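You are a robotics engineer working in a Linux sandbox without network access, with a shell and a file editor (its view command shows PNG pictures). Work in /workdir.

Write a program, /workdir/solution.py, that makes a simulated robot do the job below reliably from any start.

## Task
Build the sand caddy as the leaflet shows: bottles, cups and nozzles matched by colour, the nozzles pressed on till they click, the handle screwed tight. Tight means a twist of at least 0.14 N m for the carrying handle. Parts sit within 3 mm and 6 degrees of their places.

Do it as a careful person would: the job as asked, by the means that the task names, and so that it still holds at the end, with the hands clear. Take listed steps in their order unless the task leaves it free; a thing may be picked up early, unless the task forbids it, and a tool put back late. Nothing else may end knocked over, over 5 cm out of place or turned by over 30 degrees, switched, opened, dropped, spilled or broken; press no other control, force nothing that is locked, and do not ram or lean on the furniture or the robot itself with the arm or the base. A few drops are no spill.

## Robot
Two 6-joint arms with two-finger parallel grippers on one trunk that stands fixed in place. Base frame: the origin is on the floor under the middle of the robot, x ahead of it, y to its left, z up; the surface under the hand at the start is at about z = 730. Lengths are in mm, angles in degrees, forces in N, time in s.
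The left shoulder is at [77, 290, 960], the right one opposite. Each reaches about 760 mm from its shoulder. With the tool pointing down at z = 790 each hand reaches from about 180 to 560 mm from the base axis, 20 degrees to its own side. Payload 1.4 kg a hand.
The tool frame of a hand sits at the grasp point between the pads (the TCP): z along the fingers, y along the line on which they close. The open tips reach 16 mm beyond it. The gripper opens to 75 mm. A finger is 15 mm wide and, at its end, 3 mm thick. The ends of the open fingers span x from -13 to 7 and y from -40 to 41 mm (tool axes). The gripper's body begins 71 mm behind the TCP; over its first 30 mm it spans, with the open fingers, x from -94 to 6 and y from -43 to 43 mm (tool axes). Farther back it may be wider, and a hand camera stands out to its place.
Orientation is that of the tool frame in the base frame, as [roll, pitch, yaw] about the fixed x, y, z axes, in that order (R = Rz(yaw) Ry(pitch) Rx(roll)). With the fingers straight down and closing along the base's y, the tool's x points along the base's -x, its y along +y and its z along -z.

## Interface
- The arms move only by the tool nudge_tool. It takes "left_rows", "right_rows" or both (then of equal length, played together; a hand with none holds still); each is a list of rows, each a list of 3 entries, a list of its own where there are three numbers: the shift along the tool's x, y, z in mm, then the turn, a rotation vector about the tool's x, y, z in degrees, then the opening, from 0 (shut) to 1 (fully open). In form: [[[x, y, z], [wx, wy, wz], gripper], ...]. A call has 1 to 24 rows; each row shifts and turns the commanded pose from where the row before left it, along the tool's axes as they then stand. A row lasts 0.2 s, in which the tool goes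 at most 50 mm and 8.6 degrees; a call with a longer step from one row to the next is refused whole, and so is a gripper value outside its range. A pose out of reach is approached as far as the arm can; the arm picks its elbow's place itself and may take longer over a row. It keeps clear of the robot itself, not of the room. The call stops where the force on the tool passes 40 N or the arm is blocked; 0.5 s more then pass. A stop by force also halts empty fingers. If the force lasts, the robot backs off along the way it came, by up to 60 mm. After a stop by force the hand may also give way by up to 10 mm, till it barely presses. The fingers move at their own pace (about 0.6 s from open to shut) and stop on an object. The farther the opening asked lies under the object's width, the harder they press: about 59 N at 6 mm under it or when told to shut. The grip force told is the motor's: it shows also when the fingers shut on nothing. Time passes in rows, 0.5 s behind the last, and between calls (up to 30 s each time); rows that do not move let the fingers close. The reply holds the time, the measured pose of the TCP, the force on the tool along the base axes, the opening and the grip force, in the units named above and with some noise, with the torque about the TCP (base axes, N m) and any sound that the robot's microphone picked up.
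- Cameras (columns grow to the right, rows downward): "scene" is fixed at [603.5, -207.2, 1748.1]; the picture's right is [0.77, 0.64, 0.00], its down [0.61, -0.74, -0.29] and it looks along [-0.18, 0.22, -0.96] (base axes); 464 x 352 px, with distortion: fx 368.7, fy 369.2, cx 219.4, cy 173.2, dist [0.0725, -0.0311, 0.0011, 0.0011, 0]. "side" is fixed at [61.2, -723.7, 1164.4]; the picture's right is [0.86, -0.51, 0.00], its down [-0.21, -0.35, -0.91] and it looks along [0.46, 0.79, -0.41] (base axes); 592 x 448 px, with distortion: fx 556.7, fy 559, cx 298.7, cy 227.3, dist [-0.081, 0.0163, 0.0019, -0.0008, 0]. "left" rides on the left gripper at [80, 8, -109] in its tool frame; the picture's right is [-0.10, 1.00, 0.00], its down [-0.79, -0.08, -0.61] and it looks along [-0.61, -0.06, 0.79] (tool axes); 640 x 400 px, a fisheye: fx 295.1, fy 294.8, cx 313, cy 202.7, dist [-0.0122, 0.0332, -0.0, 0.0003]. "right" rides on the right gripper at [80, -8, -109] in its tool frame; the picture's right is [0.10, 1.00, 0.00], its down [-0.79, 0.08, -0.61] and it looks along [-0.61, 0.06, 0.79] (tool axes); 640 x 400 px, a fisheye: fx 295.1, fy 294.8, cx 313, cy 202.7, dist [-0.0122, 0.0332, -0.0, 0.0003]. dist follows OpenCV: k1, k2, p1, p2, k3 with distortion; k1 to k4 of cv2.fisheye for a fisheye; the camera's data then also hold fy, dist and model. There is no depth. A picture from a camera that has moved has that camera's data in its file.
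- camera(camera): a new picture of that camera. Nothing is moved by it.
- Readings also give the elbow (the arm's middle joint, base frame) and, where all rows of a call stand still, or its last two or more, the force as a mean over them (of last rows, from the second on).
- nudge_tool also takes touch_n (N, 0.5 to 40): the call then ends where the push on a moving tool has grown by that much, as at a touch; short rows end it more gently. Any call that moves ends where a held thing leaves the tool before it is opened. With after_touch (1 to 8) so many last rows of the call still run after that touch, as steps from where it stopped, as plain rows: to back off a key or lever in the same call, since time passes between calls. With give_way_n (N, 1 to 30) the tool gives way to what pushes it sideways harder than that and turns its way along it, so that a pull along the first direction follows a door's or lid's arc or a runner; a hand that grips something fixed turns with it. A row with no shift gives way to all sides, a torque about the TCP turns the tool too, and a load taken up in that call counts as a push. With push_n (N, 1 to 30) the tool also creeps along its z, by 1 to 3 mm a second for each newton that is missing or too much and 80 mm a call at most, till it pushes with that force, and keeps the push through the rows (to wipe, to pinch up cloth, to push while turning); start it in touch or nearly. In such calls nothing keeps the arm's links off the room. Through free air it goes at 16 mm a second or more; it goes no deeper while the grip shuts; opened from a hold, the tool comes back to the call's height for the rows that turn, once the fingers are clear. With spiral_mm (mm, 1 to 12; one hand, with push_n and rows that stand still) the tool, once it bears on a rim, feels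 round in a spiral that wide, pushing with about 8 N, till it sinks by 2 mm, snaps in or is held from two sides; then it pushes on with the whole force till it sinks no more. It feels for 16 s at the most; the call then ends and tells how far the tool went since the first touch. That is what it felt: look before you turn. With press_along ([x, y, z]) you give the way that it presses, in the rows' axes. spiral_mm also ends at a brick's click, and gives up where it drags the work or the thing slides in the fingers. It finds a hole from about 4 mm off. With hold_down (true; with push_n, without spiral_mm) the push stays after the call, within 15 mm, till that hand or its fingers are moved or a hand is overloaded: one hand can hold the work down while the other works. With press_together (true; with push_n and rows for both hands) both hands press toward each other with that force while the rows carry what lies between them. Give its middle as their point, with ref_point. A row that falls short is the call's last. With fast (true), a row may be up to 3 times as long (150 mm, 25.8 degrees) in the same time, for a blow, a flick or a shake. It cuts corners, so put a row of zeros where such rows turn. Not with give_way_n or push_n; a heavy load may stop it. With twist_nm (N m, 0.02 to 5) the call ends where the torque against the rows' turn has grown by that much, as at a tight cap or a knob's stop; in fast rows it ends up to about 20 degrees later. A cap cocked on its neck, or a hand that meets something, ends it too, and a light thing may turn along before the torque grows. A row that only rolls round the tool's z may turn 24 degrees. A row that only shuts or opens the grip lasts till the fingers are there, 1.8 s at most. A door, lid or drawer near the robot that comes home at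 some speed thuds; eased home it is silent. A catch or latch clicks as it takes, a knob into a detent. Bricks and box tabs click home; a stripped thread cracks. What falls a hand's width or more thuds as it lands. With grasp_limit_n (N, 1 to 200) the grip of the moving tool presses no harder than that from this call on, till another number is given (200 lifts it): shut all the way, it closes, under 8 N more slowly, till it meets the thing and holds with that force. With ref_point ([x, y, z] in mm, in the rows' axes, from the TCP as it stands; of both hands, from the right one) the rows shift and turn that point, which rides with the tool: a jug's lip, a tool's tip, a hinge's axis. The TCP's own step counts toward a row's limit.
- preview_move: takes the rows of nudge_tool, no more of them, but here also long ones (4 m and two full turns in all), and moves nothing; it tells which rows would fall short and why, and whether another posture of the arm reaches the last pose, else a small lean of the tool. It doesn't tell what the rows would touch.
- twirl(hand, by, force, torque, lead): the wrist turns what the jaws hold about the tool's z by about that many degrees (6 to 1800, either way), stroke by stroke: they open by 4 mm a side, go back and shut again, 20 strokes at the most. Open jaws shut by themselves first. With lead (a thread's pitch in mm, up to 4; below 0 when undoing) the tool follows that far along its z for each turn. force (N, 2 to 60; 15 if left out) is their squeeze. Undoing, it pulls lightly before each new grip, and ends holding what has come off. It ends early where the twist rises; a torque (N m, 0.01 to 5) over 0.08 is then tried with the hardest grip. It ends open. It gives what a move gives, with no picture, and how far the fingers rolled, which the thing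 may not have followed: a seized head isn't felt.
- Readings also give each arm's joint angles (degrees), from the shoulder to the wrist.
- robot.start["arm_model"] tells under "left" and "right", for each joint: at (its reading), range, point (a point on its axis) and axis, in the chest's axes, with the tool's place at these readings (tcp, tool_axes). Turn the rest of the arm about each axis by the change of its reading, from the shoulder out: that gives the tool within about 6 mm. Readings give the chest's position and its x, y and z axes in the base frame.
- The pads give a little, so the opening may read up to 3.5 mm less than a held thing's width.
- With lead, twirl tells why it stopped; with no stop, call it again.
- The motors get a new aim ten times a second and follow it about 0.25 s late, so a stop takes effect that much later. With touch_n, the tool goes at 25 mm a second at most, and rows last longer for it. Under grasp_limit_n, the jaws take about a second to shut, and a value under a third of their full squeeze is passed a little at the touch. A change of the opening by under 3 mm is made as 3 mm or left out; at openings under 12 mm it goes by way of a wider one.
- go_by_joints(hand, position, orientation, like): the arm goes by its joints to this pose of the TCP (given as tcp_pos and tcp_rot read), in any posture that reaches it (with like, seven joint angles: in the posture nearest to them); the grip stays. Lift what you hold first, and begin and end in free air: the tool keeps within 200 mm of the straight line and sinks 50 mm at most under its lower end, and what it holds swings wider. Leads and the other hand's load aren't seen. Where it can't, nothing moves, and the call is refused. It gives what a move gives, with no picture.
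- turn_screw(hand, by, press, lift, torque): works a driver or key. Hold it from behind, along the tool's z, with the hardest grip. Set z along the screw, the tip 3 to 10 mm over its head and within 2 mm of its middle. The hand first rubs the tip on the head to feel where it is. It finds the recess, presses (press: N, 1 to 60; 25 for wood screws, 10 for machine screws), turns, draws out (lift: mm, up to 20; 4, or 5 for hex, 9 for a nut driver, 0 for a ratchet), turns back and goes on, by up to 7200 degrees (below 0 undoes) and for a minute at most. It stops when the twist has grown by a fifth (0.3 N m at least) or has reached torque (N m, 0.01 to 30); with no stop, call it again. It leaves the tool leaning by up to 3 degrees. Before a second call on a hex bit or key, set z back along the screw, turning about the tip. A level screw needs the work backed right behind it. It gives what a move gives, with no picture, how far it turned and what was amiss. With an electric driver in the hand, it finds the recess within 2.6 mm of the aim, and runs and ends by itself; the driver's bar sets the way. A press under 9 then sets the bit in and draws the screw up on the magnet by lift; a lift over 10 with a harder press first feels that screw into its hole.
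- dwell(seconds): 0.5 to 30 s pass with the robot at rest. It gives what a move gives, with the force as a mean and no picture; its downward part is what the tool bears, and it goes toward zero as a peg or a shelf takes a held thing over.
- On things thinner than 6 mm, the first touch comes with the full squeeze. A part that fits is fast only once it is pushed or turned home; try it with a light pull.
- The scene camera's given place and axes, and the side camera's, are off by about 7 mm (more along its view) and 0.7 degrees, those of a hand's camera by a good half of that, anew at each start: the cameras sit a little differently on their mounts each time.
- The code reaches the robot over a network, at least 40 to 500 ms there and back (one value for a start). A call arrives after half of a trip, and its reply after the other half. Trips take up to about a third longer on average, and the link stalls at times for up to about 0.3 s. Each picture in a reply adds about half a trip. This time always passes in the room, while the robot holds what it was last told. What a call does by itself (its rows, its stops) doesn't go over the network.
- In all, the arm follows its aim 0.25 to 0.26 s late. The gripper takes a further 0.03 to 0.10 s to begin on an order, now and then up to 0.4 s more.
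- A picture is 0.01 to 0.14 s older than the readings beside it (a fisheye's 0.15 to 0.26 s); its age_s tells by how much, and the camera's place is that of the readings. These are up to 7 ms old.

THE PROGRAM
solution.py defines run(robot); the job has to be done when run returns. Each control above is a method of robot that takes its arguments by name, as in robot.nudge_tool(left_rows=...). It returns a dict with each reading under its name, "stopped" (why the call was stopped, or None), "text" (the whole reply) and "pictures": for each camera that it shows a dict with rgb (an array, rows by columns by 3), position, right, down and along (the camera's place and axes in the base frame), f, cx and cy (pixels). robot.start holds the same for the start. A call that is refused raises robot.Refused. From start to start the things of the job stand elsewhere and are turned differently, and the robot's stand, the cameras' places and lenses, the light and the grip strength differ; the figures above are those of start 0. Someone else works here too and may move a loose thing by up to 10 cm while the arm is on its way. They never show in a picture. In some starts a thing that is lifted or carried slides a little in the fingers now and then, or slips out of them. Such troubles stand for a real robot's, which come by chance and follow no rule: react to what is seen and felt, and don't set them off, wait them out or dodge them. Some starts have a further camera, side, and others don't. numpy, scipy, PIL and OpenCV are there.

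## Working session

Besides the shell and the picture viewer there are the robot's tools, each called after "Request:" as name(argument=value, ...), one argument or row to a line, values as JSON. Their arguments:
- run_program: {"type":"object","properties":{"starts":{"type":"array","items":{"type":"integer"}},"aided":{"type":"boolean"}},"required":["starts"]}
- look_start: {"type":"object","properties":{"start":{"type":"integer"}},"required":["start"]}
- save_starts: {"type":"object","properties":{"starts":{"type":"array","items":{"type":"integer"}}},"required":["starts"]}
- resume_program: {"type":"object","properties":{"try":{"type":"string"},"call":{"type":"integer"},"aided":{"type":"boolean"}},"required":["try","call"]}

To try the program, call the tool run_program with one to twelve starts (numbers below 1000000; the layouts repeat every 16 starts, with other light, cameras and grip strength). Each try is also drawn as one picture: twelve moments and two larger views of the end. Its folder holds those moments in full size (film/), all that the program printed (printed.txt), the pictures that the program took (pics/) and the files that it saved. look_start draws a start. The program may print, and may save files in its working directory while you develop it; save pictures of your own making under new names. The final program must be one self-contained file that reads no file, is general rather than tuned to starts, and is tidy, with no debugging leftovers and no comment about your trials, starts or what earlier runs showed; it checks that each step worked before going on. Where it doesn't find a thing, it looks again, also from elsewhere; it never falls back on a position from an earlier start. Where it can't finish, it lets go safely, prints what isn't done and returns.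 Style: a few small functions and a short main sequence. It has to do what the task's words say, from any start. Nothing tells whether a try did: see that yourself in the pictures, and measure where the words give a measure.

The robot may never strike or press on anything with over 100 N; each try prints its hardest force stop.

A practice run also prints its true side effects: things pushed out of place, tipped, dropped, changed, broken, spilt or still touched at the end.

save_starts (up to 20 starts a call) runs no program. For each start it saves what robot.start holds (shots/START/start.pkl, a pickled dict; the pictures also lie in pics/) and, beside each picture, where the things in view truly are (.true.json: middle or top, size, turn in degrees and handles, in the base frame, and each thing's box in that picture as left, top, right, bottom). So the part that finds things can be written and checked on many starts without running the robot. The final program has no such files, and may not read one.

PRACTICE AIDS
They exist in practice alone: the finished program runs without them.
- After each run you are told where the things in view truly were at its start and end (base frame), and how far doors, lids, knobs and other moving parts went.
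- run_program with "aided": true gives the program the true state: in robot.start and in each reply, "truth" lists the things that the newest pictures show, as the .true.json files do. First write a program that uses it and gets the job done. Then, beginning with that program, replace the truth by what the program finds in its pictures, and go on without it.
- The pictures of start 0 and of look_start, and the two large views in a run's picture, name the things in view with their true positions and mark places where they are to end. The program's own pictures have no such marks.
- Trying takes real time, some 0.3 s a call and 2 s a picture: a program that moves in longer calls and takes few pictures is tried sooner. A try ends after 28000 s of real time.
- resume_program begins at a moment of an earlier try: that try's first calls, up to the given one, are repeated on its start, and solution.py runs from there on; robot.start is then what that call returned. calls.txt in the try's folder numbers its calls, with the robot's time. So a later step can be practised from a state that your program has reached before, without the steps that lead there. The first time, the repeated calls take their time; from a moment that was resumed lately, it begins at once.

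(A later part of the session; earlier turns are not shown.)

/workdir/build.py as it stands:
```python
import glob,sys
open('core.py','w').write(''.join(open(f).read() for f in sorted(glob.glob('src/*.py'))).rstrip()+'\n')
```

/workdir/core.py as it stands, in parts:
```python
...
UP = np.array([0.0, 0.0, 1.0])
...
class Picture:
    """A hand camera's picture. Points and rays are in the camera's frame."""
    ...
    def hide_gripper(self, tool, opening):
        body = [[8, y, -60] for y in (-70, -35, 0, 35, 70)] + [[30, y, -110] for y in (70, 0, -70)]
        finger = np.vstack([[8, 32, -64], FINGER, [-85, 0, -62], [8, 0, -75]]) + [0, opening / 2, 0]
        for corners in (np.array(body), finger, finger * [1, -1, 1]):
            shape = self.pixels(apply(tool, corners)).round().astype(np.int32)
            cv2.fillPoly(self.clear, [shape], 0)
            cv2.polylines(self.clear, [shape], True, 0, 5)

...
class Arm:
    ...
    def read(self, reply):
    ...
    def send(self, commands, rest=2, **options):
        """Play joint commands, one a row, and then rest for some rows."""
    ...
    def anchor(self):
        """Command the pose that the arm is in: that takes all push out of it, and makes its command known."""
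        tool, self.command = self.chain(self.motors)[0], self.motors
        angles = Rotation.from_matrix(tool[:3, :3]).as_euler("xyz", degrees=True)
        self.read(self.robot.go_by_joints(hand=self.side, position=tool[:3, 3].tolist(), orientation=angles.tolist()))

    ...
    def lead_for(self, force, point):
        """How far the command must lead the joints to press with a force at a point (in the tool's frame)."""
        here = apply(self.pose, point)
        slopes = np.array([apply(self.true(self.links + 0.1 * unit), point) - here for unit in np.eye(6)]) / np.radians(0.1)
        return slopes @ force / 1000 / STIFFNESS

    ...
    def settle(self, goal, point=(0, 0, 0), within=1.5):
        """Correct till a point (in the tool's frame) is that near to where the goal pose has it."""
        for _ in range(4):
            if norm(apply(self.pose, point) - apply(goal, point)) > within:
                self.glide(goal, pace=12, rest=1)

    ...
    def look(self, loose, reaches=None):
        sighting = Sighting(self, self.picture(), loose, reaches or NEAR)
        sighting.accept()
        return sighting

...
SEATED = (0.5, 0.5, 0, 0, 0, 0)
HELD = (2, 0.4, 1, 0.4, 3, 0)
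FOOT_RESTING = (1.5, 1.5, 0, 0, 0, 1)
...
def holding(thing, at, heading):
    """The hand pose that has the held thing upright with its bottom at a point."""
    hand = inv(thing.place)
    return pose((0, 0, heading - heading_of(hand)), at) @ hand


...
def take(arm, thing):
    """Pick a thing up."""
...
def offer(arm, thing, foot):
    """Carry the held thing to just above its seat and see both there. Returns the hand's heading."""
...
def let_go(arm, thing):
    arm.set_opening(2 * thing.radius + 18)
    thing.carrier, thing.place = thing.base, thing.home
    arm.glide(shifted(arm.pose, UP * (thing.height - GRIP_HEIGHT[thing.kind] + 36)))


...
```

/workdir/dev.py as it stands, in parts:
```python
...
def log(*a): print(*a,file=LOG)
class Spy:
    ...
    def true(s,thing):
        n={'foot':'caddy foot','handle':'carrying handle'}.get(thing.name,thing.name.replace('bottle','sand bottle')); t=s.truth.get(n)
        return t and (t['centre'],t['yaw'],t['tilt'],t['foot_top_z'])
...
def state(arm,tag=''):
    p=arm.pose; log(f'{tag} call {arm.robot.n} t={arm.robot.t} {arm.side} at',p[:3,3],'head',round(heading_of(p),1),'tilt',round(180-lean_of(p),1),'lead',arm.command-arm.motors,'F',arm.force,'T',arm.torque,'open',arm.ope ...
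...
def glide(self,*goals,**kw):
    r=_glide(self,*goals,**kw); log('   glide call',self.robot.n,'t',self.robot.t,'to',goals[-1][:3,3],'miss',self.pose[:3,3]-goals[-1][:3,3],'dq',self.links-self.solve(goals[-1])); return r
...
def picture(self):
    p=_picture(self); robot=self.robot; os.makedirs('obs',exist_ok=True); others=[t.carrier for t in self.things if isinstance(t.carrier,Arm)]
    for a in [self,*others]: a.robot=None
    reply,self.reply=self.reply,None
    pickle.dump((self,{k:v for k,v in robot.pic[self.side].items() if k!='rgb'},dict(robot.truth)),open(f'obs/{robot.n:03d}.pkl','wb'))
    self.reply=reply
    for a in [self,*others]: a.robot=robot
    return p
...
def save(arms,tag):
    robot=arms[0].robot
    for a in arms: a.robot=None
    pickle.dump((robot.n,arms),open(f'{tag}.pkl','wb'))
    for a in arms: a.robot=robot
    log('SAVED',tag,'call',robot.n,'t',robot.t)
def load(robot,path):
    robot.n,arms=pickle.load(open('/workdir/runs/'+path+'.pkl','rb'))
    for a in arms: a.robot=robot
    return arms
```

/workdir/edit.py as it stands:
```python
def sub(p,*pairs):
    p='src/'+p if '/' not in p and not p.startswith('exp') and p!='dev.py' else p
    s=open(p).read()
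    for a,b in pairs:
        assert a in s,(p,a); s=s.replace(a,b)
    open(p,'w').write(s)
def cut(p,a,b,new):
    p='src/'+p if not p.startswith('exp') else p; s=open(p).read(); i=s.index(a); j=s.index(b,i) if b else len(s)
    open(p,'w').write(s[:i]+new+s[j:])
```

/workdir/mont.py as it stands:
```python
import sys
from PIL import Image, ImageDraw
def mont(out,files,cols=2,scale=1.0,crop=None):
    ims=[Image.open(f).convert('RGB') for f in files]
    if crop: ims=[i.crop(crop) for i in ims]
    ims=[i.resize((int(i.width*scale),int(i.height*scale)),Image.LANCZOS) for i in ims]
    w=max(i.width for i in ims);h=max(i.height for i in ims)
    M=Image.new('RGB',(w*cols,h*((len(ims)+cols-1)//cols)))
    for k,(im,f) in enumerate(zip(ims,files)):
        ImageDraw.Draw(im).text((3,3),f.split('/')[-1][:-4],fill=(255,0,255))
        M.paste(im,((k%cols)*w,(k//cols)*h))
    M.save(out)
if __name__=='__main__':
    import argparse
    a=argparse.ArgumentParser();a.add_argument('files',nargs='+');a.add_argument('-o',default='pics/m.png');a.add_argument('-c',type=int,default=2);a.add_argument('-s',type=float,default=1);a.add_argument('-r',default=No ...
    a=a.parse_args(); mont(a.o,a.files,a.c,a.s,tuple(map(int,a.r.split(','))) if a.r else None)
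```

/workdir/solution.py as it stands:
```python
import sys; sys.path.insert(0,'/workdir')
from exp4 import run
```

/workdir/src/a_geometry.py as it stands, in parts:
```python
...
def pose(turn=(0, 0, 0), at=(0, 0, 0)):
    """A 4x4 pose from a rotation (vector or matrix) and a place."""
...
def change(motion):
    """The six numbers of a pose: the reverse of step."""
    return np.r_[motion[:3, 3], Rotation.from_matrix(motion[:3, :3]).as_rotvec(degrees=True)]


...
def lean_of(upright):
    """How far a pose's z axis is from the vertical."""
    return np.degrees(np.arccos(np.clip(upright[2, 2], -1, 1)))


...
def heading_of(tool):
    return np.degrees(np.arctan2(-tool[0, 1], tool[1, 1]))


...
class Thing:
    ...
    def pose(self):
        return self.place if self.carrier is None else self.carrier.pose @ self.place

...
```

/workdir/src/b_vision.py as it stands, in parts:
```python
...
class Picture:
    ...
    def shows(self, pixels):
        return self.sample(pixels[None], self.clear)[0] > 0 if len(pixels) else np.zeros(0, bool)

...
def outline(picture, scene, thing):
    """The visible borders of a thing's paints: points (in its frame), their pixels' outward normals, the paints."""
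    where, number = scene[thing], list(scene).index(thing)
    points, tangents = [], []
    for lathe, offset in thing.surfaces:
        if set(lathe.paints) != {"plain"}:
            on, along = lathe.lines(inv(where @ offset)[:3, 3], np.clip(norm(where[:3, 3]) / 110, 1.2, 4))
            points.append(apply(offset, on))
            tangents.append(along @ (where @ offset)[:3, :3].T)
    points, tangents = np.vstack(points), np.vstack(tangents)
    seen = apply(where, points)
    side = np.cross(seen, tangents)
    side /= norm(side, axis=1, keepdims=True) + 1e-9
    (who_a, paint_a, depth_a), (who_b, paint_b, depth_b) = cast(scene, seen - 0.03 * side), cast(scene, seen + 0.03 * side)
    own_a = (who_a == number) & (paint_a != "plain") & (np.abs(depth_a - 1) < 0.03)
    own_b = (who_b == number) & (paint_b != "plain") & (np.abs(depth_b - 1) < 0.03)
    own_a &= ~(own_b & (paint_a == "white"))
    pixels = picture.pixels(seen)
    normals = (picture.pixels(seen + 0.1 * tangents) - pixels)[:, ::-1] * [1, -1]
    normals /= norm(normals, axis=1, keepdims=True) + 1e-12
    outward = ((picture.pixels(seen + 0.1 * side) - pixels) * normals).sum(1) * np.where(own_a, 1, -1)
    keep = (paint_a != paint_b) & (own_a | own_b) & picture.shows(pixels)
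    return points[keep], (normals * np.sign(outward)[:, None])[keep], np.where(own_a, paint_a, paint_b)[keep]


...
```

View /workdir/runs/011_start0/film.png

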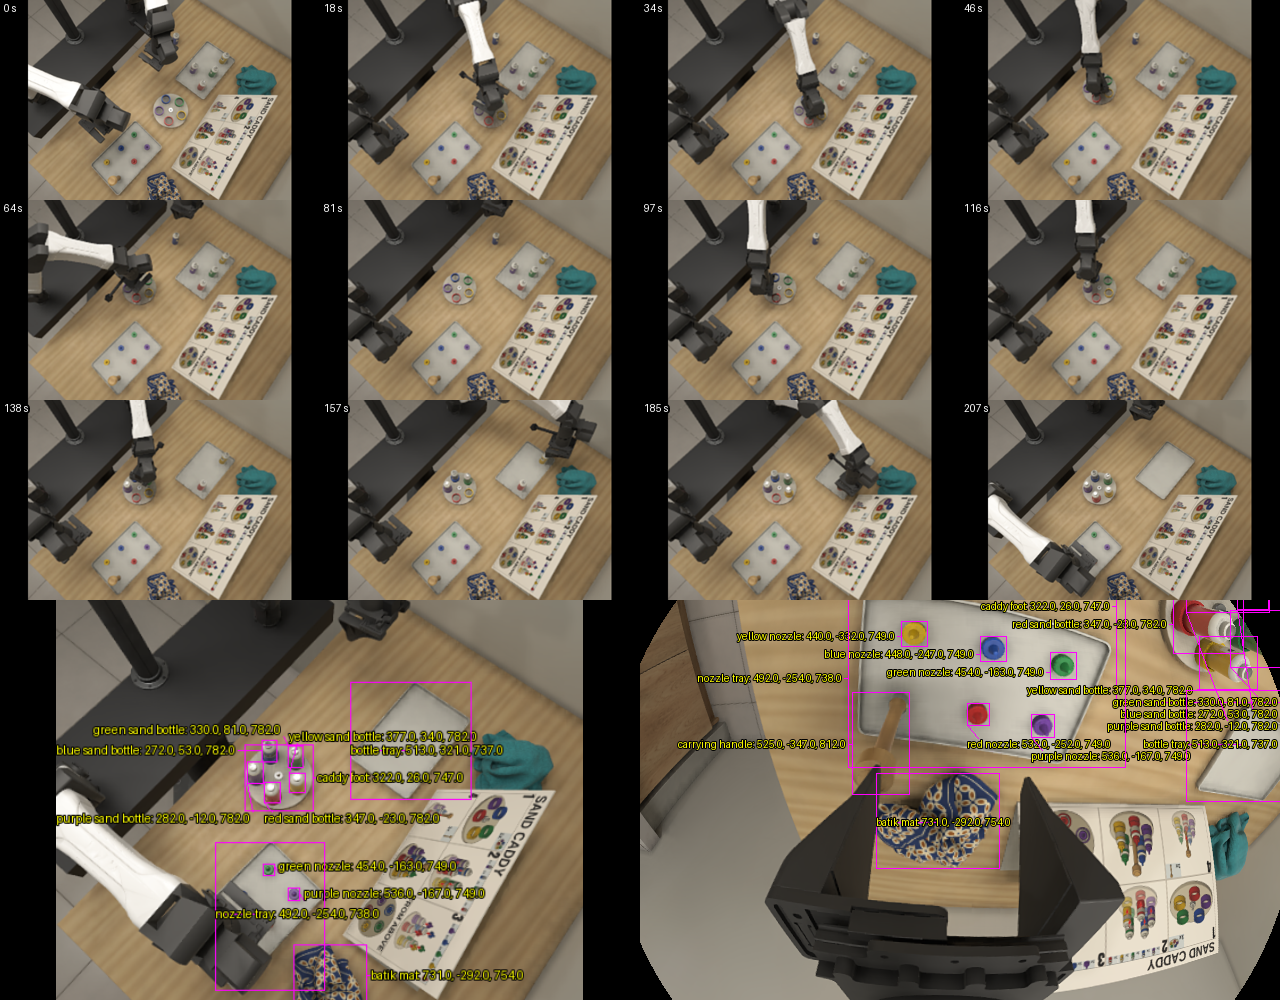

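```bash
cd /workdir && python3 - <<'E'
from edit import *
sub('b_vision.py',('''    keep = (paint_a != paint_b) & (own_a | own_b) & picture.shows(pixels)''','''    differ = paint_a.astype("U3") != paint_b.astype("U3")  # a cup and the sand of its colour look too much alike
    keep = differ & (own_a | own_b) & picture.shows(pixels)'''))
E
python3 build.py; cat > exp5.py <<'E'
from dev import *
def run(robot):
    robot=Spy(robot); L,R=load(robot,'011_start0/bottles'); foot=R.things[0]; bottles=R.things[1:6]; nozzles=R.things[6:11]; handle=R.things[11]
    for n in nozzles[:2]:
        take(R,n); state(R,'took'); log('in hand',change(n.place))
        h=offer(R,n,foot); log('in hand',change(n.place)); R.look({n:HELD,foot:FOOT_RESTING,n.base:SEATED}); log('in hand',change(n.place)); save([L,R],'hover_'+n.colour)
        def rep(tag): log(tag,'call',robot.n,'off',n.pose[:3,3]-n.seat,'lean',round(lean_of(n.pose),1),'F',R.force,'T',R.torque,'lead',R.command-R.motors,'open',R.opening)
        R.glide(holding(n,n.seat+UP*(n.entry+4),h),pace=4,rest=1); R.settle(holding(n,n.seat+UP*(n.entry+3),h),n.place[:3,3],1.2); rep('near')
        R.glide(holding(n,n.seat+UP*(n.entry-4),h),pace=3); rep('down')
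        R.look({n:HELD,foot:FOOT_RESTING}); rep('looked')
        for F in (4,8,12,16,20,25,30):
            R.send([R.links+R.lead_for(-UP*F,n.place[:3,3])],rest=3); rep(f'press {F}')
            if 'click' in R.reply['text']: break
        R.look({n:(2,.4,3,.4,3,0),foot:FOOT_RESTING}); rep('looked')
        R.anchor(); rep('relaxed')
        let_go(R,n); R.look({n:(1,1,3,2,2,0),foot:FOOT_RESTING}); log('PLACED',change(n.place),robot.true(n),robot.true(n.base))
E
sed -i 's/exp4/exp5/' solution.py
```

```text
(no output)
```

Request:
resume_program(
  try="011_start0",
  call=157,
  aided=true,
)

```text
start 0: the program ran to its end; ended at 265 s after 52 calls; force stops 0; side effects: none; picture: runs/012_start0/film.png
truly, at the start (base frame, mm): caddy foot middle [512.0, 38.0, 747.0], turned 28.0 degrees; red sand bottle middle [553.0, 227.0, 772.0], turned -140.0 degrees; yellow sand bottle middle [553.0, 415.0, 772.0], turned -65.0 degrees; green sand bottle middle [555.0, 321.0, 772.0], turned -90.0 degrees; blue sand bottle middle [295.0, 350.0, 768.0], turned 129.0 degrees; purple sand bottle middle [469.0, 275.0, 772.0], turned -65.0 degrees; red nozzle middle [532.0, -252.0, 749.0], turned -94.0 degrees; yellow nozzle middle [440.0, -332.0, 749.0], turned -94.0 degrees; green nozzle middle [454.0, -163.0, 749.0], turned -94.0 degrees; blue nozzle middle [448.0, -247.0, 749.0], turned -94.0 degrees; purple nozzle middle [536.0, -167.0, 749.0], turned -94.0 degrees; carrying handle middle [525.0, -347.0, 812.0], turned -94.0 degrees; nozzle tray middle [492.0, -254.0, 738.0], turned -94.0 degrees; bottle tray middle [513.0, 321.0, 737.0], turned -90.0 degrees
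truly, at the end (base frame, mm): caddy foot middle [322.0, 26.0, 747.0], turned 26.0 degrees; red sand bottle middle [347.0, -23.0, 782.0], turned -140.0 degrees; yellow sand bottle middle [377.0, 34.0, 782.0], turned -118.0 degrees; green sand bottle middle [330.0, 81.0, 782.0], turned -172.0 degrees; blue sand bottle middle [272.0, 53.0, 782.0], turned 49.0 degrees; purple sand bottle middle [282.0, -12.0, 782.0], turned -116.0 degrees; red nozzle middle [532.0, -252.0, 749.0], turned -94.0 degrees; yellow nozzle middle [440.0, -332.0, 749.0], turned -94.0 degrees; green nozzle middle [454.0, -163.0, 749.0], turned -94.0 degrees; blue nozzle middle [273.0, 52.0, 836.0], turned -62.0 degrees; purple nozzle middle [282.0, -12.0, 828.0], turned -54.0 degrees; carrying handle middle [525.0, -347.0, 812.0], turned -94.0 degrees; bottle tray middle [513.0, 321.0, 737.0], turned -90.0 degrees; nozzle tray middle [492.0, -254.0, 738.0], turned -94.0 degrees
```

```bash
cd /workdir && cat runs/012_start0/dev.txt | cut -c1-230; ls runs/012_start0/fit
```

```text
   !! 158 preview_move None ['every row is in reach']
   glide call 159 t 210.1 to [ 531.48 -188.09  796.3 ] miss [-4.25  0.94  0.08] dq [ 0.33 -0.84  1.57 -0.54  0.33  0.17]
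   fit 1 call 160 purple nozzle:1.00/69 moved [-1.42  0.67  0.19] pass [-0.02 -0.06  0.13] 0.0s
   glide call 161 t 211.8 to [ 530.06 -187.42  752.99] miss [-0.83  0.14  1.43] dq [ 0.14 -0.47  0.57 -0.23  0.3  -0.02]
took call 162 t=213.0 right at [ 529.39 -187.23  753.11] head 13.5 tilt 12.2 lead [-0.25  1.2  -0.23  0.09 -0.46 -0.15] F [-1.6  0.1  2.5] T [ 0.   -0.03  0.01] open 23.8 58.9
in hand [   3.57    0.     19.31    0.05 -167.77    0.43]
   !! 163 preview_move None ['every row is in reach']
   glide call 164 t 216.5 to [281.11 -21.71 852.62] miss [-2.28  2.21 -1.61] dq [ 0.47  0.27  0.01 -0.21  0.02  0.31]
   fit 2 call 165 purple nozzle:0.94/66 foot:0.87/210 moved [-1.73  0.06  0.69 -0.22 -0.14  0.92  0.53 -0.08] pass [ 0.    0.12 -0.  ] 0.1s
in hand [   5.07   -0.01   18.28    0.01 -167.91    0.11]
   fit 3 call 166 purple nozzle:0.92/64 foot:0.87/208 purple bottle:0.55/75 moved [-0.38 -0.03  0.36 -0.12 -0.22  0.05  0.08 -0.02 -0.26  0.08] pass [0.01 0.01 0.01] 0.1s
in hand [   5.31   -0.07   17.85   -0.01 -168.13   -0.07]
SAVED hover_purple call 166 t 216.5
   glide call 167 t 218.3 to [283.33 -20.35 843.56] miss [-1.56 -2.03 -1.08] dq [ 0.04 -0.01  0.28  0.2   0.13  0.07]
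   glide call 168 t 219.3 to [283.33 -20.35 842.56] miss [-0.69 -0.88 -0.65] dq [ 0.04 -0.1   0.31 -0.14  0.12  0.07]
   glide call 169 t 220.3 to [283.33 -20.35 842.56] miss [-0.54 -0.74 -0.65] dq [ 0.04 -0.06  0.26 -0.13  0.12  0.07]
near call 169 off [-0.53 -0.78 10.85] lean 0.1 F [-1.4 -1.9  0.6] T [-0.04  0.01  0.  ] lead [-0.28  0.75 -0.68 -0.14 -0.55 -0.45] open 23.8
   glide call 170 t 221.8 to [283.33 -20.35 835.56] miss [-0.47 -0.45  5.82] dq [-0.03 -0.62 -0.56  1.28 -0.17 -0.29]
down call 170 off [-0.51 -0.45 10.32] lean 0.1 F [-0.9 -1.7  5.4] T [-0.03  0.04 -0.01] lead [-0.25  1.4   0.55 -1.72 -0.34 -0.07] open 23.8
   fit 4 call 171 purple nozzle:1.00/66 foot:0.87/190 moved [ 0.21 -0.06 -0.03 -0.12  0.22 -0.76 -1.18  0.02] pass [-0.15 -0.14 -0.49] 0.1s
looked call 171 off [ 1.24 -0.62 10.94] lean 0.3 F [-0.9 -1.7  5.4] T [-0.03  0.04 -0.01] lead [-0.25  1.4   0.55 -1.72 -0.34 -0.07] open 23.8
press 4 call 172 off [ 0.9  -1.05 11.14] lean 0.3 F [0.3 0.4 4.9] T [0.02 0.07 0.01] lead [-0.02  1.11  0.51  0.09  0.05  0.02] open 23.8
press 8 call 173 off [ 0.54 -1.12 10.65] lean 0.4 F [0.6 0.5 9.6] T [-0.04  0.07 -0.01] lead [ 0.05  1.86  1.31  0.13  0.13 -0.01] open 23.8
press 12 call 174 off [-0.   -1.24 10.35] lean 0.5 F [ 0.8  0.9 11. ] T [-0.06  0.11 -0.01] lead [-0.09  2.88  1.95  0.15  0.16  0.05] open 23.8
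press 16 call 175 off [-0.17 -1.44  9.87] lean 0.6 F [-0.5  0.1 14.6] T [-0.06  0.1   0.02] lead [-0.15  3.81  2.61  0.21  0.06 -0.01] open 23.8
press 20 call 176 off [-0.61 -1.51  9.18] lean 0.7 F [ 0.7 -0.5 18.4] T [-0.08  0.14  0.01] lead [-0.21  4.77  3.21  0.27  0.04 -0.07] open 23.8
press 25 call 177 off [-1.58 -1.67  1.11] lean 1.2 F [ 0.5  0.2 19.5] T [ 0.06 -0.07  0.  ] lead [-0.19  4.94  3.68  1.23  0.21 -0.09] open 23.4
   !! 178 nudge_tool None ['heard: snap']
press 30 call 178 off [-3.86 -4.17 -4.26] lean 2.0 F [-0.9 -1.5 26.9] T [ 0.06 -0.17 -0.03] lead [-0.1   6.64  4.3   0.19  0.2  -0.13] open 23.4
   fit 5 call 179 purple nozzle:0.97/63 foot:0.24/197 moved [-2.3  -0.17  2.45  0.1   0.52 -0.52 -0.98  0.18] pass [-0.05 -0.1  -0.  ] 0.1s
looked call 179 off [-5.21 -6.1  -2.22] lean 2.6 F [-0.9 -1.5 26.9] T [ 0.06 -0.17 -0.03] lead [-0.1   6.64  4.3   0.19  0.2  -0.13] open 23.4
relaxed call 180 off [-2.47 -3.2   3.82] lean 1.7 F [1.  0.4 5.2] T [ 0.06 -0.07  0.  ] lead [-0.03  0.67  0.55 -0.31 -0.28 -0.04] open 23.4
   glide call 182 t 235.4 to [280.99 -21.24 880.  ] miss [0.47 0.43 0.24] dq [-0.01 -0.07  0.04 -0.18 -0.   -0.01]
   fit 6 call 183 purple nozzle:0.96/69 foot:0.84/245 moved [ 0.77 -0.74  1.84 -1.16 -0.26 -0.88  0.55 -0.  ] pass [ 0.11 -0.06  0.25] 0.1s
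PLACED [ 0.84 -1.05 70.35 -1.16 -0.26  0.  ] ([282.0, -12.0, 828.0], -54.0, 1, [812.0, 843.0]) ([282.0, -12.0, 782.0], -116.0, 0, [744.0, 821.0])
   !! 184 preview_move None ['every row is in reach']
   glide call 185 t 239.0 to [ 441.42 -265.48  796.52] miss [-1.9  -2.18 -0.87] dq [-0.36 -0.06  0.32  0.05 -0.26 -0.37]
   fit 7 call 186 blue nozzle:1.00/69 moved [-1.45  1.04  0.15] pass [-0.01 -0.1   0.1 ] 0.0s
   glide call 187 t 240.7 to [ 439.97 -264.44  753.17] miss [-2.25 -1.02 -3.24] dq [-0.2   0.26  0.47 -0.46 -0.24 -0.18]
   glide call 188 t 241.7 to [ 439.97 -264.44  753.17] miss [-1.79  0.04 -1.6 ] dq [ 0.01  0.16  0.17  0.   -0.11 -0.18]
took call 189 t=242.8 right at [ 438.17 -264.99  751.5 ] head 25.1 tilt 11.6 lead [ 0.25 -0.04 -0.42  0.24  0.11  0.31] F [-1.4 -0.6 -0.2] T [ 0.03 -0.01  0.02] open 24.1 58.9
in hand [   1.77    0.     17.84    0.01 -168.37    0.06]
   !! 190 preview_move None ['every row is in reach']
   glide call 191 t 247.0 to [272.27  43.12 850.83] miss [-0.91  1.06 -1.7 ] dq [ 0.21  0.31 -0.09 -0.12  0.11  0.21]
   fit 8 call 192 blue nozzle:0.70/53 foot:0.84/257 moved [-0.79  0.05  0.67 -0.14 -2.7   0.21  0.24  0.05] pass [-0.05  0.03 -0.3 ] 0.1s
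in hand [   1.69    0.01   17.15   -0.01 -171.06   -0.15]
   fit 9 call 193 blue nozzle:0.70/53 foot:0.85/256 blue bottle:0.60/75 moved [-0.49 -0.01  0.24 -0.16 -1.57  0.    0.05  0.   -0.27 -0.28] pass [-0.04  0.   -0.19] 0.1s
in hand [   1.71   -0.04   16.91   -0.03 -172.64   -0.39]
SAVED hover_blue call 193 t 247.0
   glide call 194 t 248.8 to [273.    44.29 841.99] miss [-1.66  0.29 -0.44] dq [0.32 0.02 0.09 0.02 0.32 0.29]
   glide call 195 t 249.8 to [273.    44.29 840.99] miss [ 0.16 -0.04 -0.38] dq [-0.04  0.26 -0.34  0.32  0.01  0.23]
near call 195 off [ 0.12 -0.1  11.12] lean 0.2 F [-1.4 -2.2  0.1] T [ 0.02 -0.02 -0.02] lead [-0.19  0.52 -0.34 -0.09 -0.36 -0.5 ] open 23.8
   glide call 196 t 251.4 to [273.    44.29 833.99] miss [1.17 1.53 5.34] dq [-0.04 -0.22 -0.93  0.91 -0.05 -0.06]
down call 196 off [1.19 1.6  9.84] lean 0.2 F [-0.4  0.7  4.7] T [-0.02  0.02 -0.04] lead [-0.12  0.84  1.37 -1.36 -0.31 -0.41] open 23.8
   fit 10 call 197 blue nozzle:0.79/53 foot:0.85/280 moved [-0.01  0.05  0.07 -0.09 -0.06 -0.3  -0.67  0.02] pass [-0.06 -0.07 -0.23] 0.1s
looked call 197 off [ 2.09  1.65 10.13] lean 0.3 F [-0.4  0.7  4.7] T [-0.02  0.02 -0.04] lead [-0.12  0.84  1.37 -1.36 -0.31 -0.41] open 23.8
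press 4 call 198 off [1.97 1.45 9.92] lean 0.3 F [ 0.3 -0.7  4.6] T [0.02 0.02 0.04] lead [ 0.01  1.16  0.54 -0.17  0.08  0.04] open 23.8
press 8 call 199 off [2.04 1.58 9.42] lean 0.3 F [0.5 0.3 8.6] T [-0.03  0.07  0.02] lead [-0.07  2.17  1.3  -0.42  0.09  0.06] open 23.8
press 12 call 200 off [1.76 1.6  8.82] lean 0.2 F [ 1.2  1.2 11.2] T [-0.02  0.08 -0.02] lead [-0.06  3.25  1.99 -0.76  0.17 -0.02] open 23.8
press 16 call 201 off [1.4  1.59 8.02] lean 0.1 F [ 0.6  0.2 14.4] T [0.   0.09 0.  ] lead [-0.09  4.36  2.6  -1.    0.21 -0.05] open 23.8
press 20 call 202 off [0.93 1.43 6.9 ] lean 0.2 F [ 0.2 -0.9 19.3] T [-0.08  0.12  0.05] lead [-0.12  5.6   2.97 -1.05  0.26 -0.09] open 23.8
press 25 call 203 off [0.51 1.31 5.51] lean 0.3 F [ 1.5 -1.5 24.7] T [ 0.    0.2  -0.01] lead [-0.06  6.76  4.09 -1.67  0.31 -0.14] open 23.8
press 30 call 204 off [-1.07 -0.76  1.  ] lean 0.9 F [ 0.3 -1.5 28.4] T [-0.07  0.17  0.  ] lead [-0.08  7.89  4.53 -2.04  0.37 -0.15] open 23.8
   fit 11 call 205 blue nozzle:0.80/54 foot:0.36/298 moved [ 0.26 -0.05  0.65  0.05  1.88  1.38 -2.44 -0.21] pass [-0.19 -0.02  0.09] 0.1s
looked call 205 off [-1.   -0.7   1.37] lean 2.7 F [ 0.3 -1.5 28.4] T [-0.07  0.17  0.  ] lead [-0.08  7.89  4.53 -2.04  0.37 -0.15] open 23.8
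relaxed call 206 off [0.57 1.99 8.74] lean 1.8 F [-0.3 -1.5  3.4] T [-0.02  0.03  0.02] lead [ 0.03  0.8   0.48 -0.38  0.03  0.02] open 23.8
   glide call 208 t 264.7 to [273.11  46.52 885.  ] miss [-0.61 -1.28  0.3 ] dq [-0.02 -0.24  0.33  0.02 -0.01 -0.02]
   fit 12 call 209 blue nozzle:0.60/65 foot:0.80/264 moved [-0.3   0.55  5.59  0.05  0.4  -0.99  0.34  0.13] pass [ 0.08 -0.07  0.2 ] 0.1s
PLACED [ 0.   0.  68.5  0.   0.   0. ] ([273.0, 52.0, 836.0], -62.0, 6, [819.0, 853.0]) ([272.0, 53.0, 782.0], 49.0, 0, [744.0, 821.0])
001.jpg
002.jpg
003.jpg
004.jpg
005.jpg
006.jpg
007.jpg
008.jpg
009.jpg
010.jpg
011.jpg
012.jpg
```

```bash
cd /workdir && python3 mont.py runs/012_start0/fit/{003,004,005,006,009,010,011,012}.jpg -c 4 -s 1.0 -r 440,60,840,560 -o pics/m.png
```

```text
(no output)
```

View /workdir/pics/m.png

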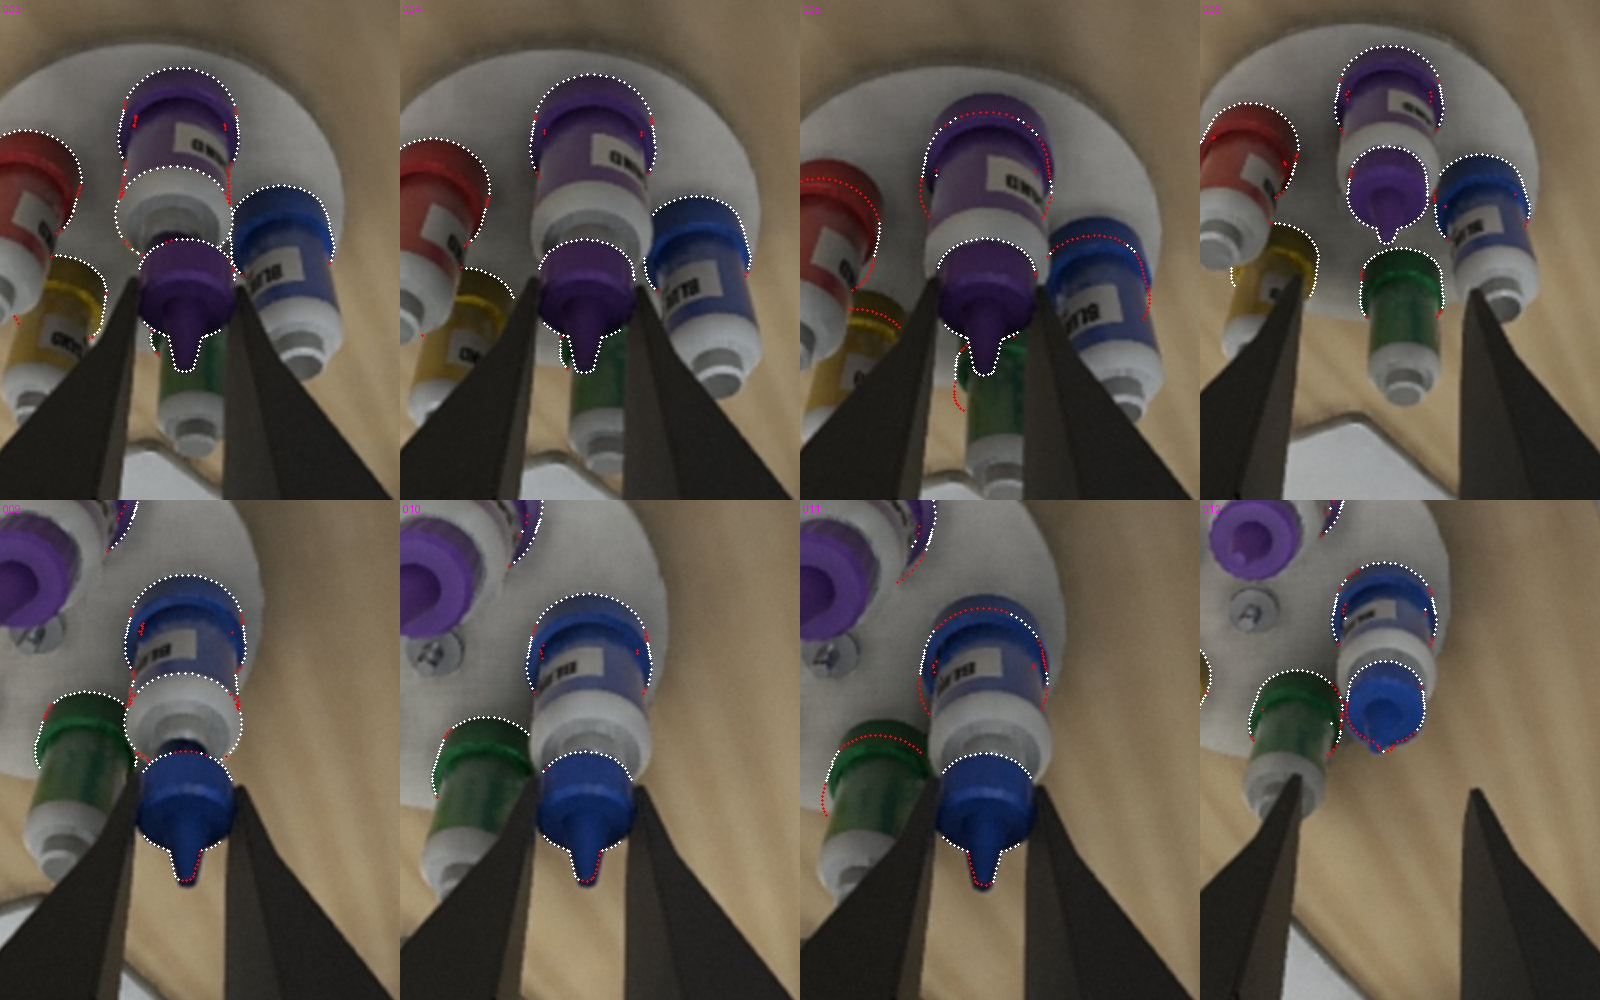

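```bash
cd /workdir && head -3 runs/012_start0/calls.txt; tail -2 runs/012_start0/calls.txt; ls runs/012_start0/pics | head -30; cat >> offline.py <<'E'
def obs(run):
    """All looks of a run: (call, arm, picture, truth)."""
    import os
    O=sorted(glob.glob(f'runs/{run}/obs/*.pkl')); P=[f for f in sorted(glob.glob(f'runs/{run}/pics/*.png')) if not os.path.basename(f).startswith('000') and f.endswith(('left.png','right.png'))]
    out=[]
    for o in O:
        A,d,T=pickle.load(open(o,'rb'))
        if 'jpg' in d: d['rgb']=cv2.imdecode(d['jpg'],1)[...,::-1]
        else: d['rgb']=cv2.imread(P[len(P)-len(O)+O.index(o)])[...,::-1]
        p=Picture(d); p.hide_gripper(inv(A.mount),A.opening); out.append((int(os.path.basename(o)[:3]),A,p,T))
    return out
E
python3 - <<'E'
from edit import *
sub('dev.py',("{k:v for k,v in robot.pic[self.side].items() if k!='rgb'}","{**{k:v for k,v in robot.pic[self.side].items() if k!='rgb'},'jpg':cv2.imencode('.png',np.asarray(robot.pic[self.side]['rgb'])[...,::-1])[1]}"))
E
cat > exp5.py <<'E'
from dev import *
def run(robot):
    robot=Spy(robot); L,R=load(robot,'012_start0/hover_blue'); foot=R.things[0]; bottles=R.things[1:6]; nozzles=R.things[6:11]; handle=R.things[11]
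    for n,off in zip(nozzles[1:],[(2,2,0),(-2.5,0,0),(0,3,0),(0,0,0)]):
        if n.carrier is None:
            take(R,n); state(R,'took'); log('in hand',change(n.place))
            offer(R,n,foot); log('in hand',change(n.place)); save([L,R],'hover_'+n.colour)
        h=heading_of(R.pose)
        def rep(tag): log(tag,'call',robot.n,'t',robot.t,'off',n.pose[:3,3]-n.seat,'lean',round(lean_of(n.pose),1),'F',R.force,'T',R.torque,'lead',R.command-R.motors,'open',R.opening)
        R.glide(holding(n,n.seat+off+UP*(n.entry+5),h),pace=4,rest=1); R.settle(holding(n,n.seat+off+UP*(n.entry+4),h),n.place[:3,3],1.2); rep('near')
        R.look({n:HELD,foot:FOOT_RESTING}); rep('looked')
        down=(-UP@R.pose[:3,:3]).tolist()
        R.read(robot.nudge_tool(right_rows=[[[0,0,0],[0,0,0],0]]*3,push_n=30,spiral_mm=5,press_along=down)); rep('spiral')
        R.anchor(); rep('relaxed'); R.look({n:(2,.4,3,.4,3,0),foot:FOOT_RESTING}); rep('looked')
        let_go(R,n); R.look({n:(1,1,3,2,2,0),foot:FOOT_RESTING}); log('PLACED',change(n.place),robot.true(n),robot.true(n.base)); n.place=n.home
    save([L,R],'nozzles')
E
```

```text
1 0.8 s go_by_joints
2 2.8 s nudge_tool
3 3.6 s go_by_joints
208 264.7 s nudge_tool
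209 264.8 s camera
188_right.json
188_right.png
191_right.json
191_right.png
196_right.json
196_right.png
197_right.json
197_right.png
203_right.json
203_right.png
212_right.json
212_right.png
216_right.json
216_right.png
219_right.json
219_right.png
226_right.json
226_right.png
227_right.json
227_right.png
231_right.json
231_right.png
240_right.json
240_right.png
244_right.json
244_right.png
```

Request:
resume_program(
  try="012_start0",
  call=193,
  aided=true,
)

```text
start 0: the program ran to its end; ended at 388 s after 73 calls; force stops 0; side effects: caddy nozzle red is still touched; picture: runs/013_start0/film.png
truly, at the start (base frame, mm): caddy foot middle [512.0, 38.0, 747.0], turned 28.0 degrees; red sand bottle middle [553.0, 227.0, 772.0], turned -140.0 degrees; yellow sand bottle middle [553.0, 415.0, 772.0], turned -65.0 degrees; green sand bottle middle [555.0, 321.0, 772.0], turned -90.0 degrees; blue sand bottle middle [295.0, 350.0, 768.0], turned 129.0 degrees; purple sand bottle middle [469.0, 275.0, 772.0], turned -65.0 degrees; red nozzle middle [532.0, -252.0, 749.0], turned -94.0 degrees; yellow nozzle middle [440.0, -332.0, 749.0], turned -94.0 degrees; green nozzle middle [454.0, -163.0, 749.0], turned -94.0 degrees; blue nozzle middle [448.0, -247.0, 749.0], turned -94.0 degrees; purple nozzle middle [536.0, -167.0, 749.0], turned -94.0 degrees; carrying handle middle [525.0, -347.0, 812.0], turned -94.0 degrees; nozzle tray middle [492.0, -254.0, 738.0], turned -94.0 degrees; bottle tray middle [513.0, 321.0, 737.0], turned -90.0 degrees
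truly, at the end (base frame, mm): caddy foot middle [322.0, 26.0, 747.0], turned 26.0 degrees; red sand bottle middle [347.0, -23.0, 782.0], turned -140.0 degrees; yellow sand bottle middle [378.0, 34.0, 782.0], turned -119.0 degrees; green sand bottle middle [331.0, 82.0, 782.0], turned -171.0 degrees; blue sand bottle middle [273.0, 53.0, 782.0], turned 49.0 degrees; purple sand bottle middle [282.0, -12.0, 782.0], turned -116.0 degrees; red nozzle middle [131.0, 14.0, 155.0], turned 3.0 degrees; yellow nozzle middle [427.0, 100.0, 740.0], turned -178.0 degrees; green nozzle middle [331.0, 79.0, 836.0], turned -52.0 degrees; blue nozzle middle [276.0, 56.0, 834.0], turned -64.0 degrees; purple nozzle middle [282.0, -12.0, 828.0], turned -54.0 degrees; carrying handle middle [525.0, -347.0, 812.0], turned -94.0 degrees; nozzle tray middle [492.0, -254.0, 738.0], turned -94.0 degrees; bottle tray middle [513.0, 321.0, 737.0], turned -90.0 degrees; caddy leaflet middle [756.0, 52.0, 863.0], turned -86.0 degrees
```

```bash
cd /workdir && grep -v "   glide" runs/013_start0/dev.txt | cut -c1-330
```

```text
near call 195 t 249.7 off [ 2.47  1.6  11.88] lean 0.2 F [-1.5 -1.9  0.6] T [ 0.01 -0.02 -0.03] lead [-0.13  0.74 -0.71  0.56 -0.32 -0.55] open 23.8
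   fit 1 call 196 blue nozzle:0.74/53 foot:0.83/284 moved [-0.04  0.03  0.03 -0.12 -0.34 -0.13 -0.56 -0.02] pass [-0.05 -0.04 -0.14] 0.1s
looked call 196 t 249.7 off [ 3.17  1.75 11.96] lean 0.2 F [-1.5 -1.9  0.6] T [ 0.01 -0.02 -0.03] lead [-0.13  0.74 -0.71  0.56 -0.32 -0.55] open 23.8
   !! 197 nudge_tool None ['the right tool went since the first touch: [0.3, -1.1, -0.4]']
spiral call 197 t 267.6 off [1.67 2.42 9.16] lean 4.4 F [1.  0.9 8.7] T [0.04 0.09 0.  ] lead [ 0.36  4.37 -7.4   7.5   1.46  0.1 ] open 23.8
relaxed call 198 t 268.4 off [ 2.18  3.   10.31] lean 4.7 F [0.1 0.9 1.7] T [-0.02  0.06  0.02] lead [ 0.07  0.2  -0.07  0.15  0.13  0.06] open 23.8
   fit 2 call 199 blue nozzle:0.87/53 foot:0.85/281 moved [-0.    0.06  0.45 -0.12  1.24 -1.61 -0.33  0.17] pass [ 0.05 -0.17  0.  ] 0.1s
looked call 199 t 268.4 off [ 3.14  1.35 10.55] lean 3.5 F [0.1 0.9 1.7] T [-0.02  0.06  0.02] lead [ 0.07  0.2  -0.07  0.15  0.13  0.06] open 23.8
   fit 3 call 202 blue nozzle:0.24/67 foot:0.81/249 moved [ 0.54  0.28  1.33  0.42 -0.64  0.19  0.93 -0.07] pass [0.08 0.07 0.15] 0.1s
PLACED [ 0.   0.  68.5  0.   0.   0. ] ([275.0, 56.0, 834.0], -64.0, 17, [815.0, 854.0]) ([273.0, 53.0, 782.0], 49.0, 0, [744.0, 821.0])
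   !! 203 preview_move None ['every row is in reach']
   fit 4 call 205 green nozzle:1.00/70 moved [-0.81  2.38  0.27] pass [ 0.03 -0.16  0.17] 0.0s
took call 207 t=277.7 right at [ 445.34 -182.02  750.84] head 16.5 tilt 11.8 lead [ 0.22  0.68  0.13 -0.14  0.23  0.26] F [-1.6  0.1  1.8] T [ 0.05  0.01 -0.01] open 23.8 58.7
in hand [   1.37    0.     17.13    0.02 -168.23    0.16]
   !! 208 preview_move None ['every row is in reach']
   fit 5 call 210 green nozzle:0.62/60 foot:0.68/210 moved [-1.38  0.    0.13 -0.07  0.07  2.42 -0.34 -0.12] pass [-0.11  0.22 -0.03] 0.1s
in hand [   2.71   -0.02   16.72    0.01 -168.16    0.06]
SAVED hover_green call 210 t 280.8
near call 215 t 286.4 off [-1.69  0.46 11.6 ] lean 0.1 F [-0.6 -2.  -0.5] T [ 0.02 -0.01  0.03] lead [-0.05 -0.36  0.11 -0.44  0.07 -0.04] open 23.8
   fit 6 call 216 green nozzle:0.73/60 foot:0.68/226 moved [-0.31 -0.03  0.24 -0.04 -0.26 -0.23 -0.01  0.25] pass [ 0.01 -0.02  0.01] 0.1s
looked call 216 t 286.4 off [-1.33 -0.25 11.76] lean 0.4 F [-0.6 -2.  -0.5] T [ 0.02 -0.01  0.03] lead [-0.05 -0.36  0.11 -0.44  0.07 -0.04] open 23.8
   !! 217 nudge_tool None ['the right tool went since the first touch: [1.3, -0.6, 0.2]']
spiral call 217 t 304.1 off [ 1.31 -0.67 10.19] lean 3.3 F [0.2 0.6 9.4] T [-0.12  0.08 -0.03] lead [ 0.74  2.39 -5.26  5.03  1.17  0.32] open 23.8
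relaxed call 218 t 304.9 off [ 0.74 -0.01 11.93] lean 3.6 F [-0.4 -0.1  0.7] T [ 0.   -0.03  0.01] lead [-0.13  0.28 -0.09  0.02  0.27 -0.12] open 23.8
   fit 7 call 219 green nozzle:0.76/58 foot:0.66/217 moved [-0.3  -0.04  0.35 -0.04  0.89  0.58  0.43 -0.23] pass [0.02 0.08 0.06] 0.1s
looked call 219 t 304.9 off [-0.54 -0.03 12.17] lean 2.7 F [-0.4 -0.1  0.7] T [ 0.   -0.03  0.01] lead [-0.13  0.28 -0.09  0.02  0.27 -0.12] open 23.8
   fit 8 call 222 green nozzle:0.41/69 foot:0.72/149 moved [-0.12  0.39  5.2   0.29 -0.02 -0.31  0.71 -0.08] pass [0.09 0.   0.12] 0.1s
PLACED [ 0.   0.  68.5  0.   0.   0. ] ([331.0, 79.0, 836.0], -52.0, 14, [816.0, 855.0]) ([331.0, 82.0, 782.0], -171.0, 0, [744.0, 821.0])
   !! 223 preview_move None ['every row is in reach']
   fit 9 call 225 yellow nozzle:1.00/82 moved [-2.1   1.23  0.2 ] pass [-0.02 -0.06  0.15] 0.1s
took call 229 t=317.0 right at [ 428.66 -349.45  751.48] head -7.9 tilt 29.9 lead [ 0.05 -0.56 -0.62 -0.05 -0.07  0.11] F [-0.4  0.5  0. ] T [0.03 0.01 0.04] open 23.8 58.9
in hand [   8.7     0.     16.21    0.03 -150.12    0.13]
   !! 230 preview_move None ['every row is in reach']
   fit 10 call 232 yellow nozzle:0.88/68 foot:0.81/153 moved [-0.98 -0.02  0.87 -0.19 -0.48  0.54 -0.82 -0.22] pass [-0.06  0.02  0.03] 0.1s
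in hand [   9.     -0.07   15.02   -0.03 -150.6    -0.12]
SAVED hover_yellow call 232 t 320.7
near call 236 t 325.0 off [ 0.41  3.39 12.88] lean 0.1 F [ 0.2 -0.5  0.2] T [ 0.   -0.01 -0.02] lead [-0.29  0.33 -0.03 -0.14 -0.07  0.15] open 23.8
   fit 11 call 237 yellow nozzle:0.74/68 foot:0.82/157 moved [-0.46 -0.03  0.28 -0.12 -0.23  0.04  0.18  0.07] pass [0.03 0.01 0.04] 0.1s
looked call 237 t 325.0 off [-0.05  2.89 13.1 ] lean 0.3 F [ 0.2 -0.5  0.2] T [ 0.   -0.01 -0.02] lead [-0.29  0.33 -0.03 -0.14 -0.07  0.15] open 23.8
   !! 238 nudge_tool None ['the right tool went since the first touch: [2.4, -6.3, 0.8]']
spiral call 238 t 343.6 off [10.63  7.85 11.01] lean 9.4 F [0.6 0.9 9.4] T [-0.06  0.11  0.  ] lead [ 1.05  3.52 -9.64 15.26  2.27  0.74] open 23.8
relaxed call 239 t 344.4 off [10.83  8.23 12.38] lean 9.5 F [-1.6 -0.1 -0.7] T [ 0.03 -0.06  0.03] lead [ 0.07  0.13  0.12 -0.16  0.25  0.05] open 23.8
   fit 12 call 240 yellow nozzle:0.88/68 foot:0.84/133 moved [ 0.19  0.01  0.   -0.03  0.24 -0.35 -1.94  0.64] pass [-0.18 -0.11 -0.03] 0.1s
looked call 240 t 344.4 off [13.2   8.27 12.68] lean 9.3 F [-1.6 -0.1 -0.7] T [ 0.03 -0.06  0.03] lead [ 0.07  0.13  0.12 -0.16  0.25  0.05] open 23.8
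   fit 13 call 243 yellow nozzle:0.00/88 foot:0.32/43 moved [-0.09 -0.04  0.   -0.02  0.04 -0.75  1.7  -0.07] pass [ 0.2  -0.02  0.04] 0.1s
PLACED [ 0.   0.  68.5  0.   0.   0. ] ([427.0, 100.0, 740.0], -178.0, 120, [720.0, 759.0]) ([378.0, 34.0, 782.0], -119.0, 0, [744.0, 821.0])
   !! 244 preview_move None ['every row is in reach']
   fit 14 call 246 red nozzle:0.00/69 moved [0. 0. 0.] pass [0. 0. 0.] 0.1s
   fit 15 call 246 red nozzle:0.96/70 moved [0.9  0.43 1.16] pass [0.01 0.   0.05] 0.1s
   !! 247 preview_move None ['every row is in reach']
   fit 16 call 249 red nozzle:0.97/63 moved [-0.23 -0.95 -0.07] pass [-0.03  0.04 -0.04] 0.1s
took call 251 t=356.7 right at [ 524.66 -323.7   752.24] head 37.1 tilt 2.9 lead [-0.2   1.01 -0.11 -0.04  0.24  0.09] F [-1.8  0.3  0.9] T [ 0.   -0.01  0.06] open 23.8 58.9
in hand [  -0.53    0.     18.2     0.   -177.14    0.03]
   !! 252 preview_move None ['every row is in reach']
   fit 17 call 254 red nozzle:0.98/52 foot:0.84/236 moved [-1.14 -0.13 -0.36  0.01  1.12  1.4   0.79 -0.36] pass [ 0.01  0.17 -0.3 ] 0.1s
in hand [   0.92   -0.12   18.48    0.   -176.02    0.06]
SAVED hover_red call 254 t 360.7
near call 259 t 366.4 off [-0.52 -0.6  11.39] lean 0.3 F [-0.8 -0.2 -1. ] T [ 0.   -0.01 -0.01] lead [-0.11 -1.13 -0.3  -0.11  0.09 -0.14] open 23.8
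   fit 18 call 260 red nozzle:1.00/52 foot:0.87/235 moved [ 0.34  0.01 -0.33 -0.07  0.01 -0.34  0.22  0.02] pass [ 0.03 -0.03  0.09] 0.1s
looked call 260 t 366.4 off [-0.2  -0.96 10.65] lean 0.3 F [-0.8 -0.2 -1. ] T [ 0.   -0.01 -0.01] lead [-0.11 -1.13 -0.3  -0.11  0.09 -0.14] open 23.8
   !! 261 nudge_tool None ['the right tool went since the first touch: [-0.4, -0.9, 0.3]']
spiral call 261 t 384.8 off [0.7  0.39 9.05] lean 3.6 F [1.2 0.8 9.5] T [-0.09  0.06  0.02] lead [-0.45  2.31 -6.08  6.14  0.   -0.31] open 23.8
relaxed call 262 t 385.6 off [ 1.17  0.81 10.45] lean 3.8 F [1.8 1.  0.7] T [ 0.01 -0.01 -0.01] lead [ 0.12  0.17  0.07 -0.04 -0.07  0.11] open 23.8
   fit 19 call 263 red nozzle:1.00/52 foot:0.87/238 moved [ 0.19 -0.01 -0.15 -0.04  0.49 -0.99  0.23  0.07] pass [ 0.04 -0.1  -0.  ] 0.1s
looked call 263 t 385.6 off [ 1.42 -0.27 10.4 ] lean 3.3 F [1.8 1.  0.7] T [ 0.01 -0.01 -0.01] lead [ 0.12  0.17  0.07 -0.04 -0.07  0.11] open 23.8
   !! 265 nudge_tool None ['heard: thud']
   fit 20 call 266 red nozzle:0.00/61 foot:0.90/231 moved [0.   0.   0.   0.   0.   0.33 0.14 0.  ] pass [0.02 0.04 0.15] 0.1s
PLACED [ 0.   0.  68.5  0.   0.   0. ] ([131.0, 14.0, 155.0], 3.0, 0, [140.0, 171.0]) ([347.0, -23.0, 782.0], -140.0, 0, [744.0, 821.0])
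SAVED nozzles call 266 t 388.4
```

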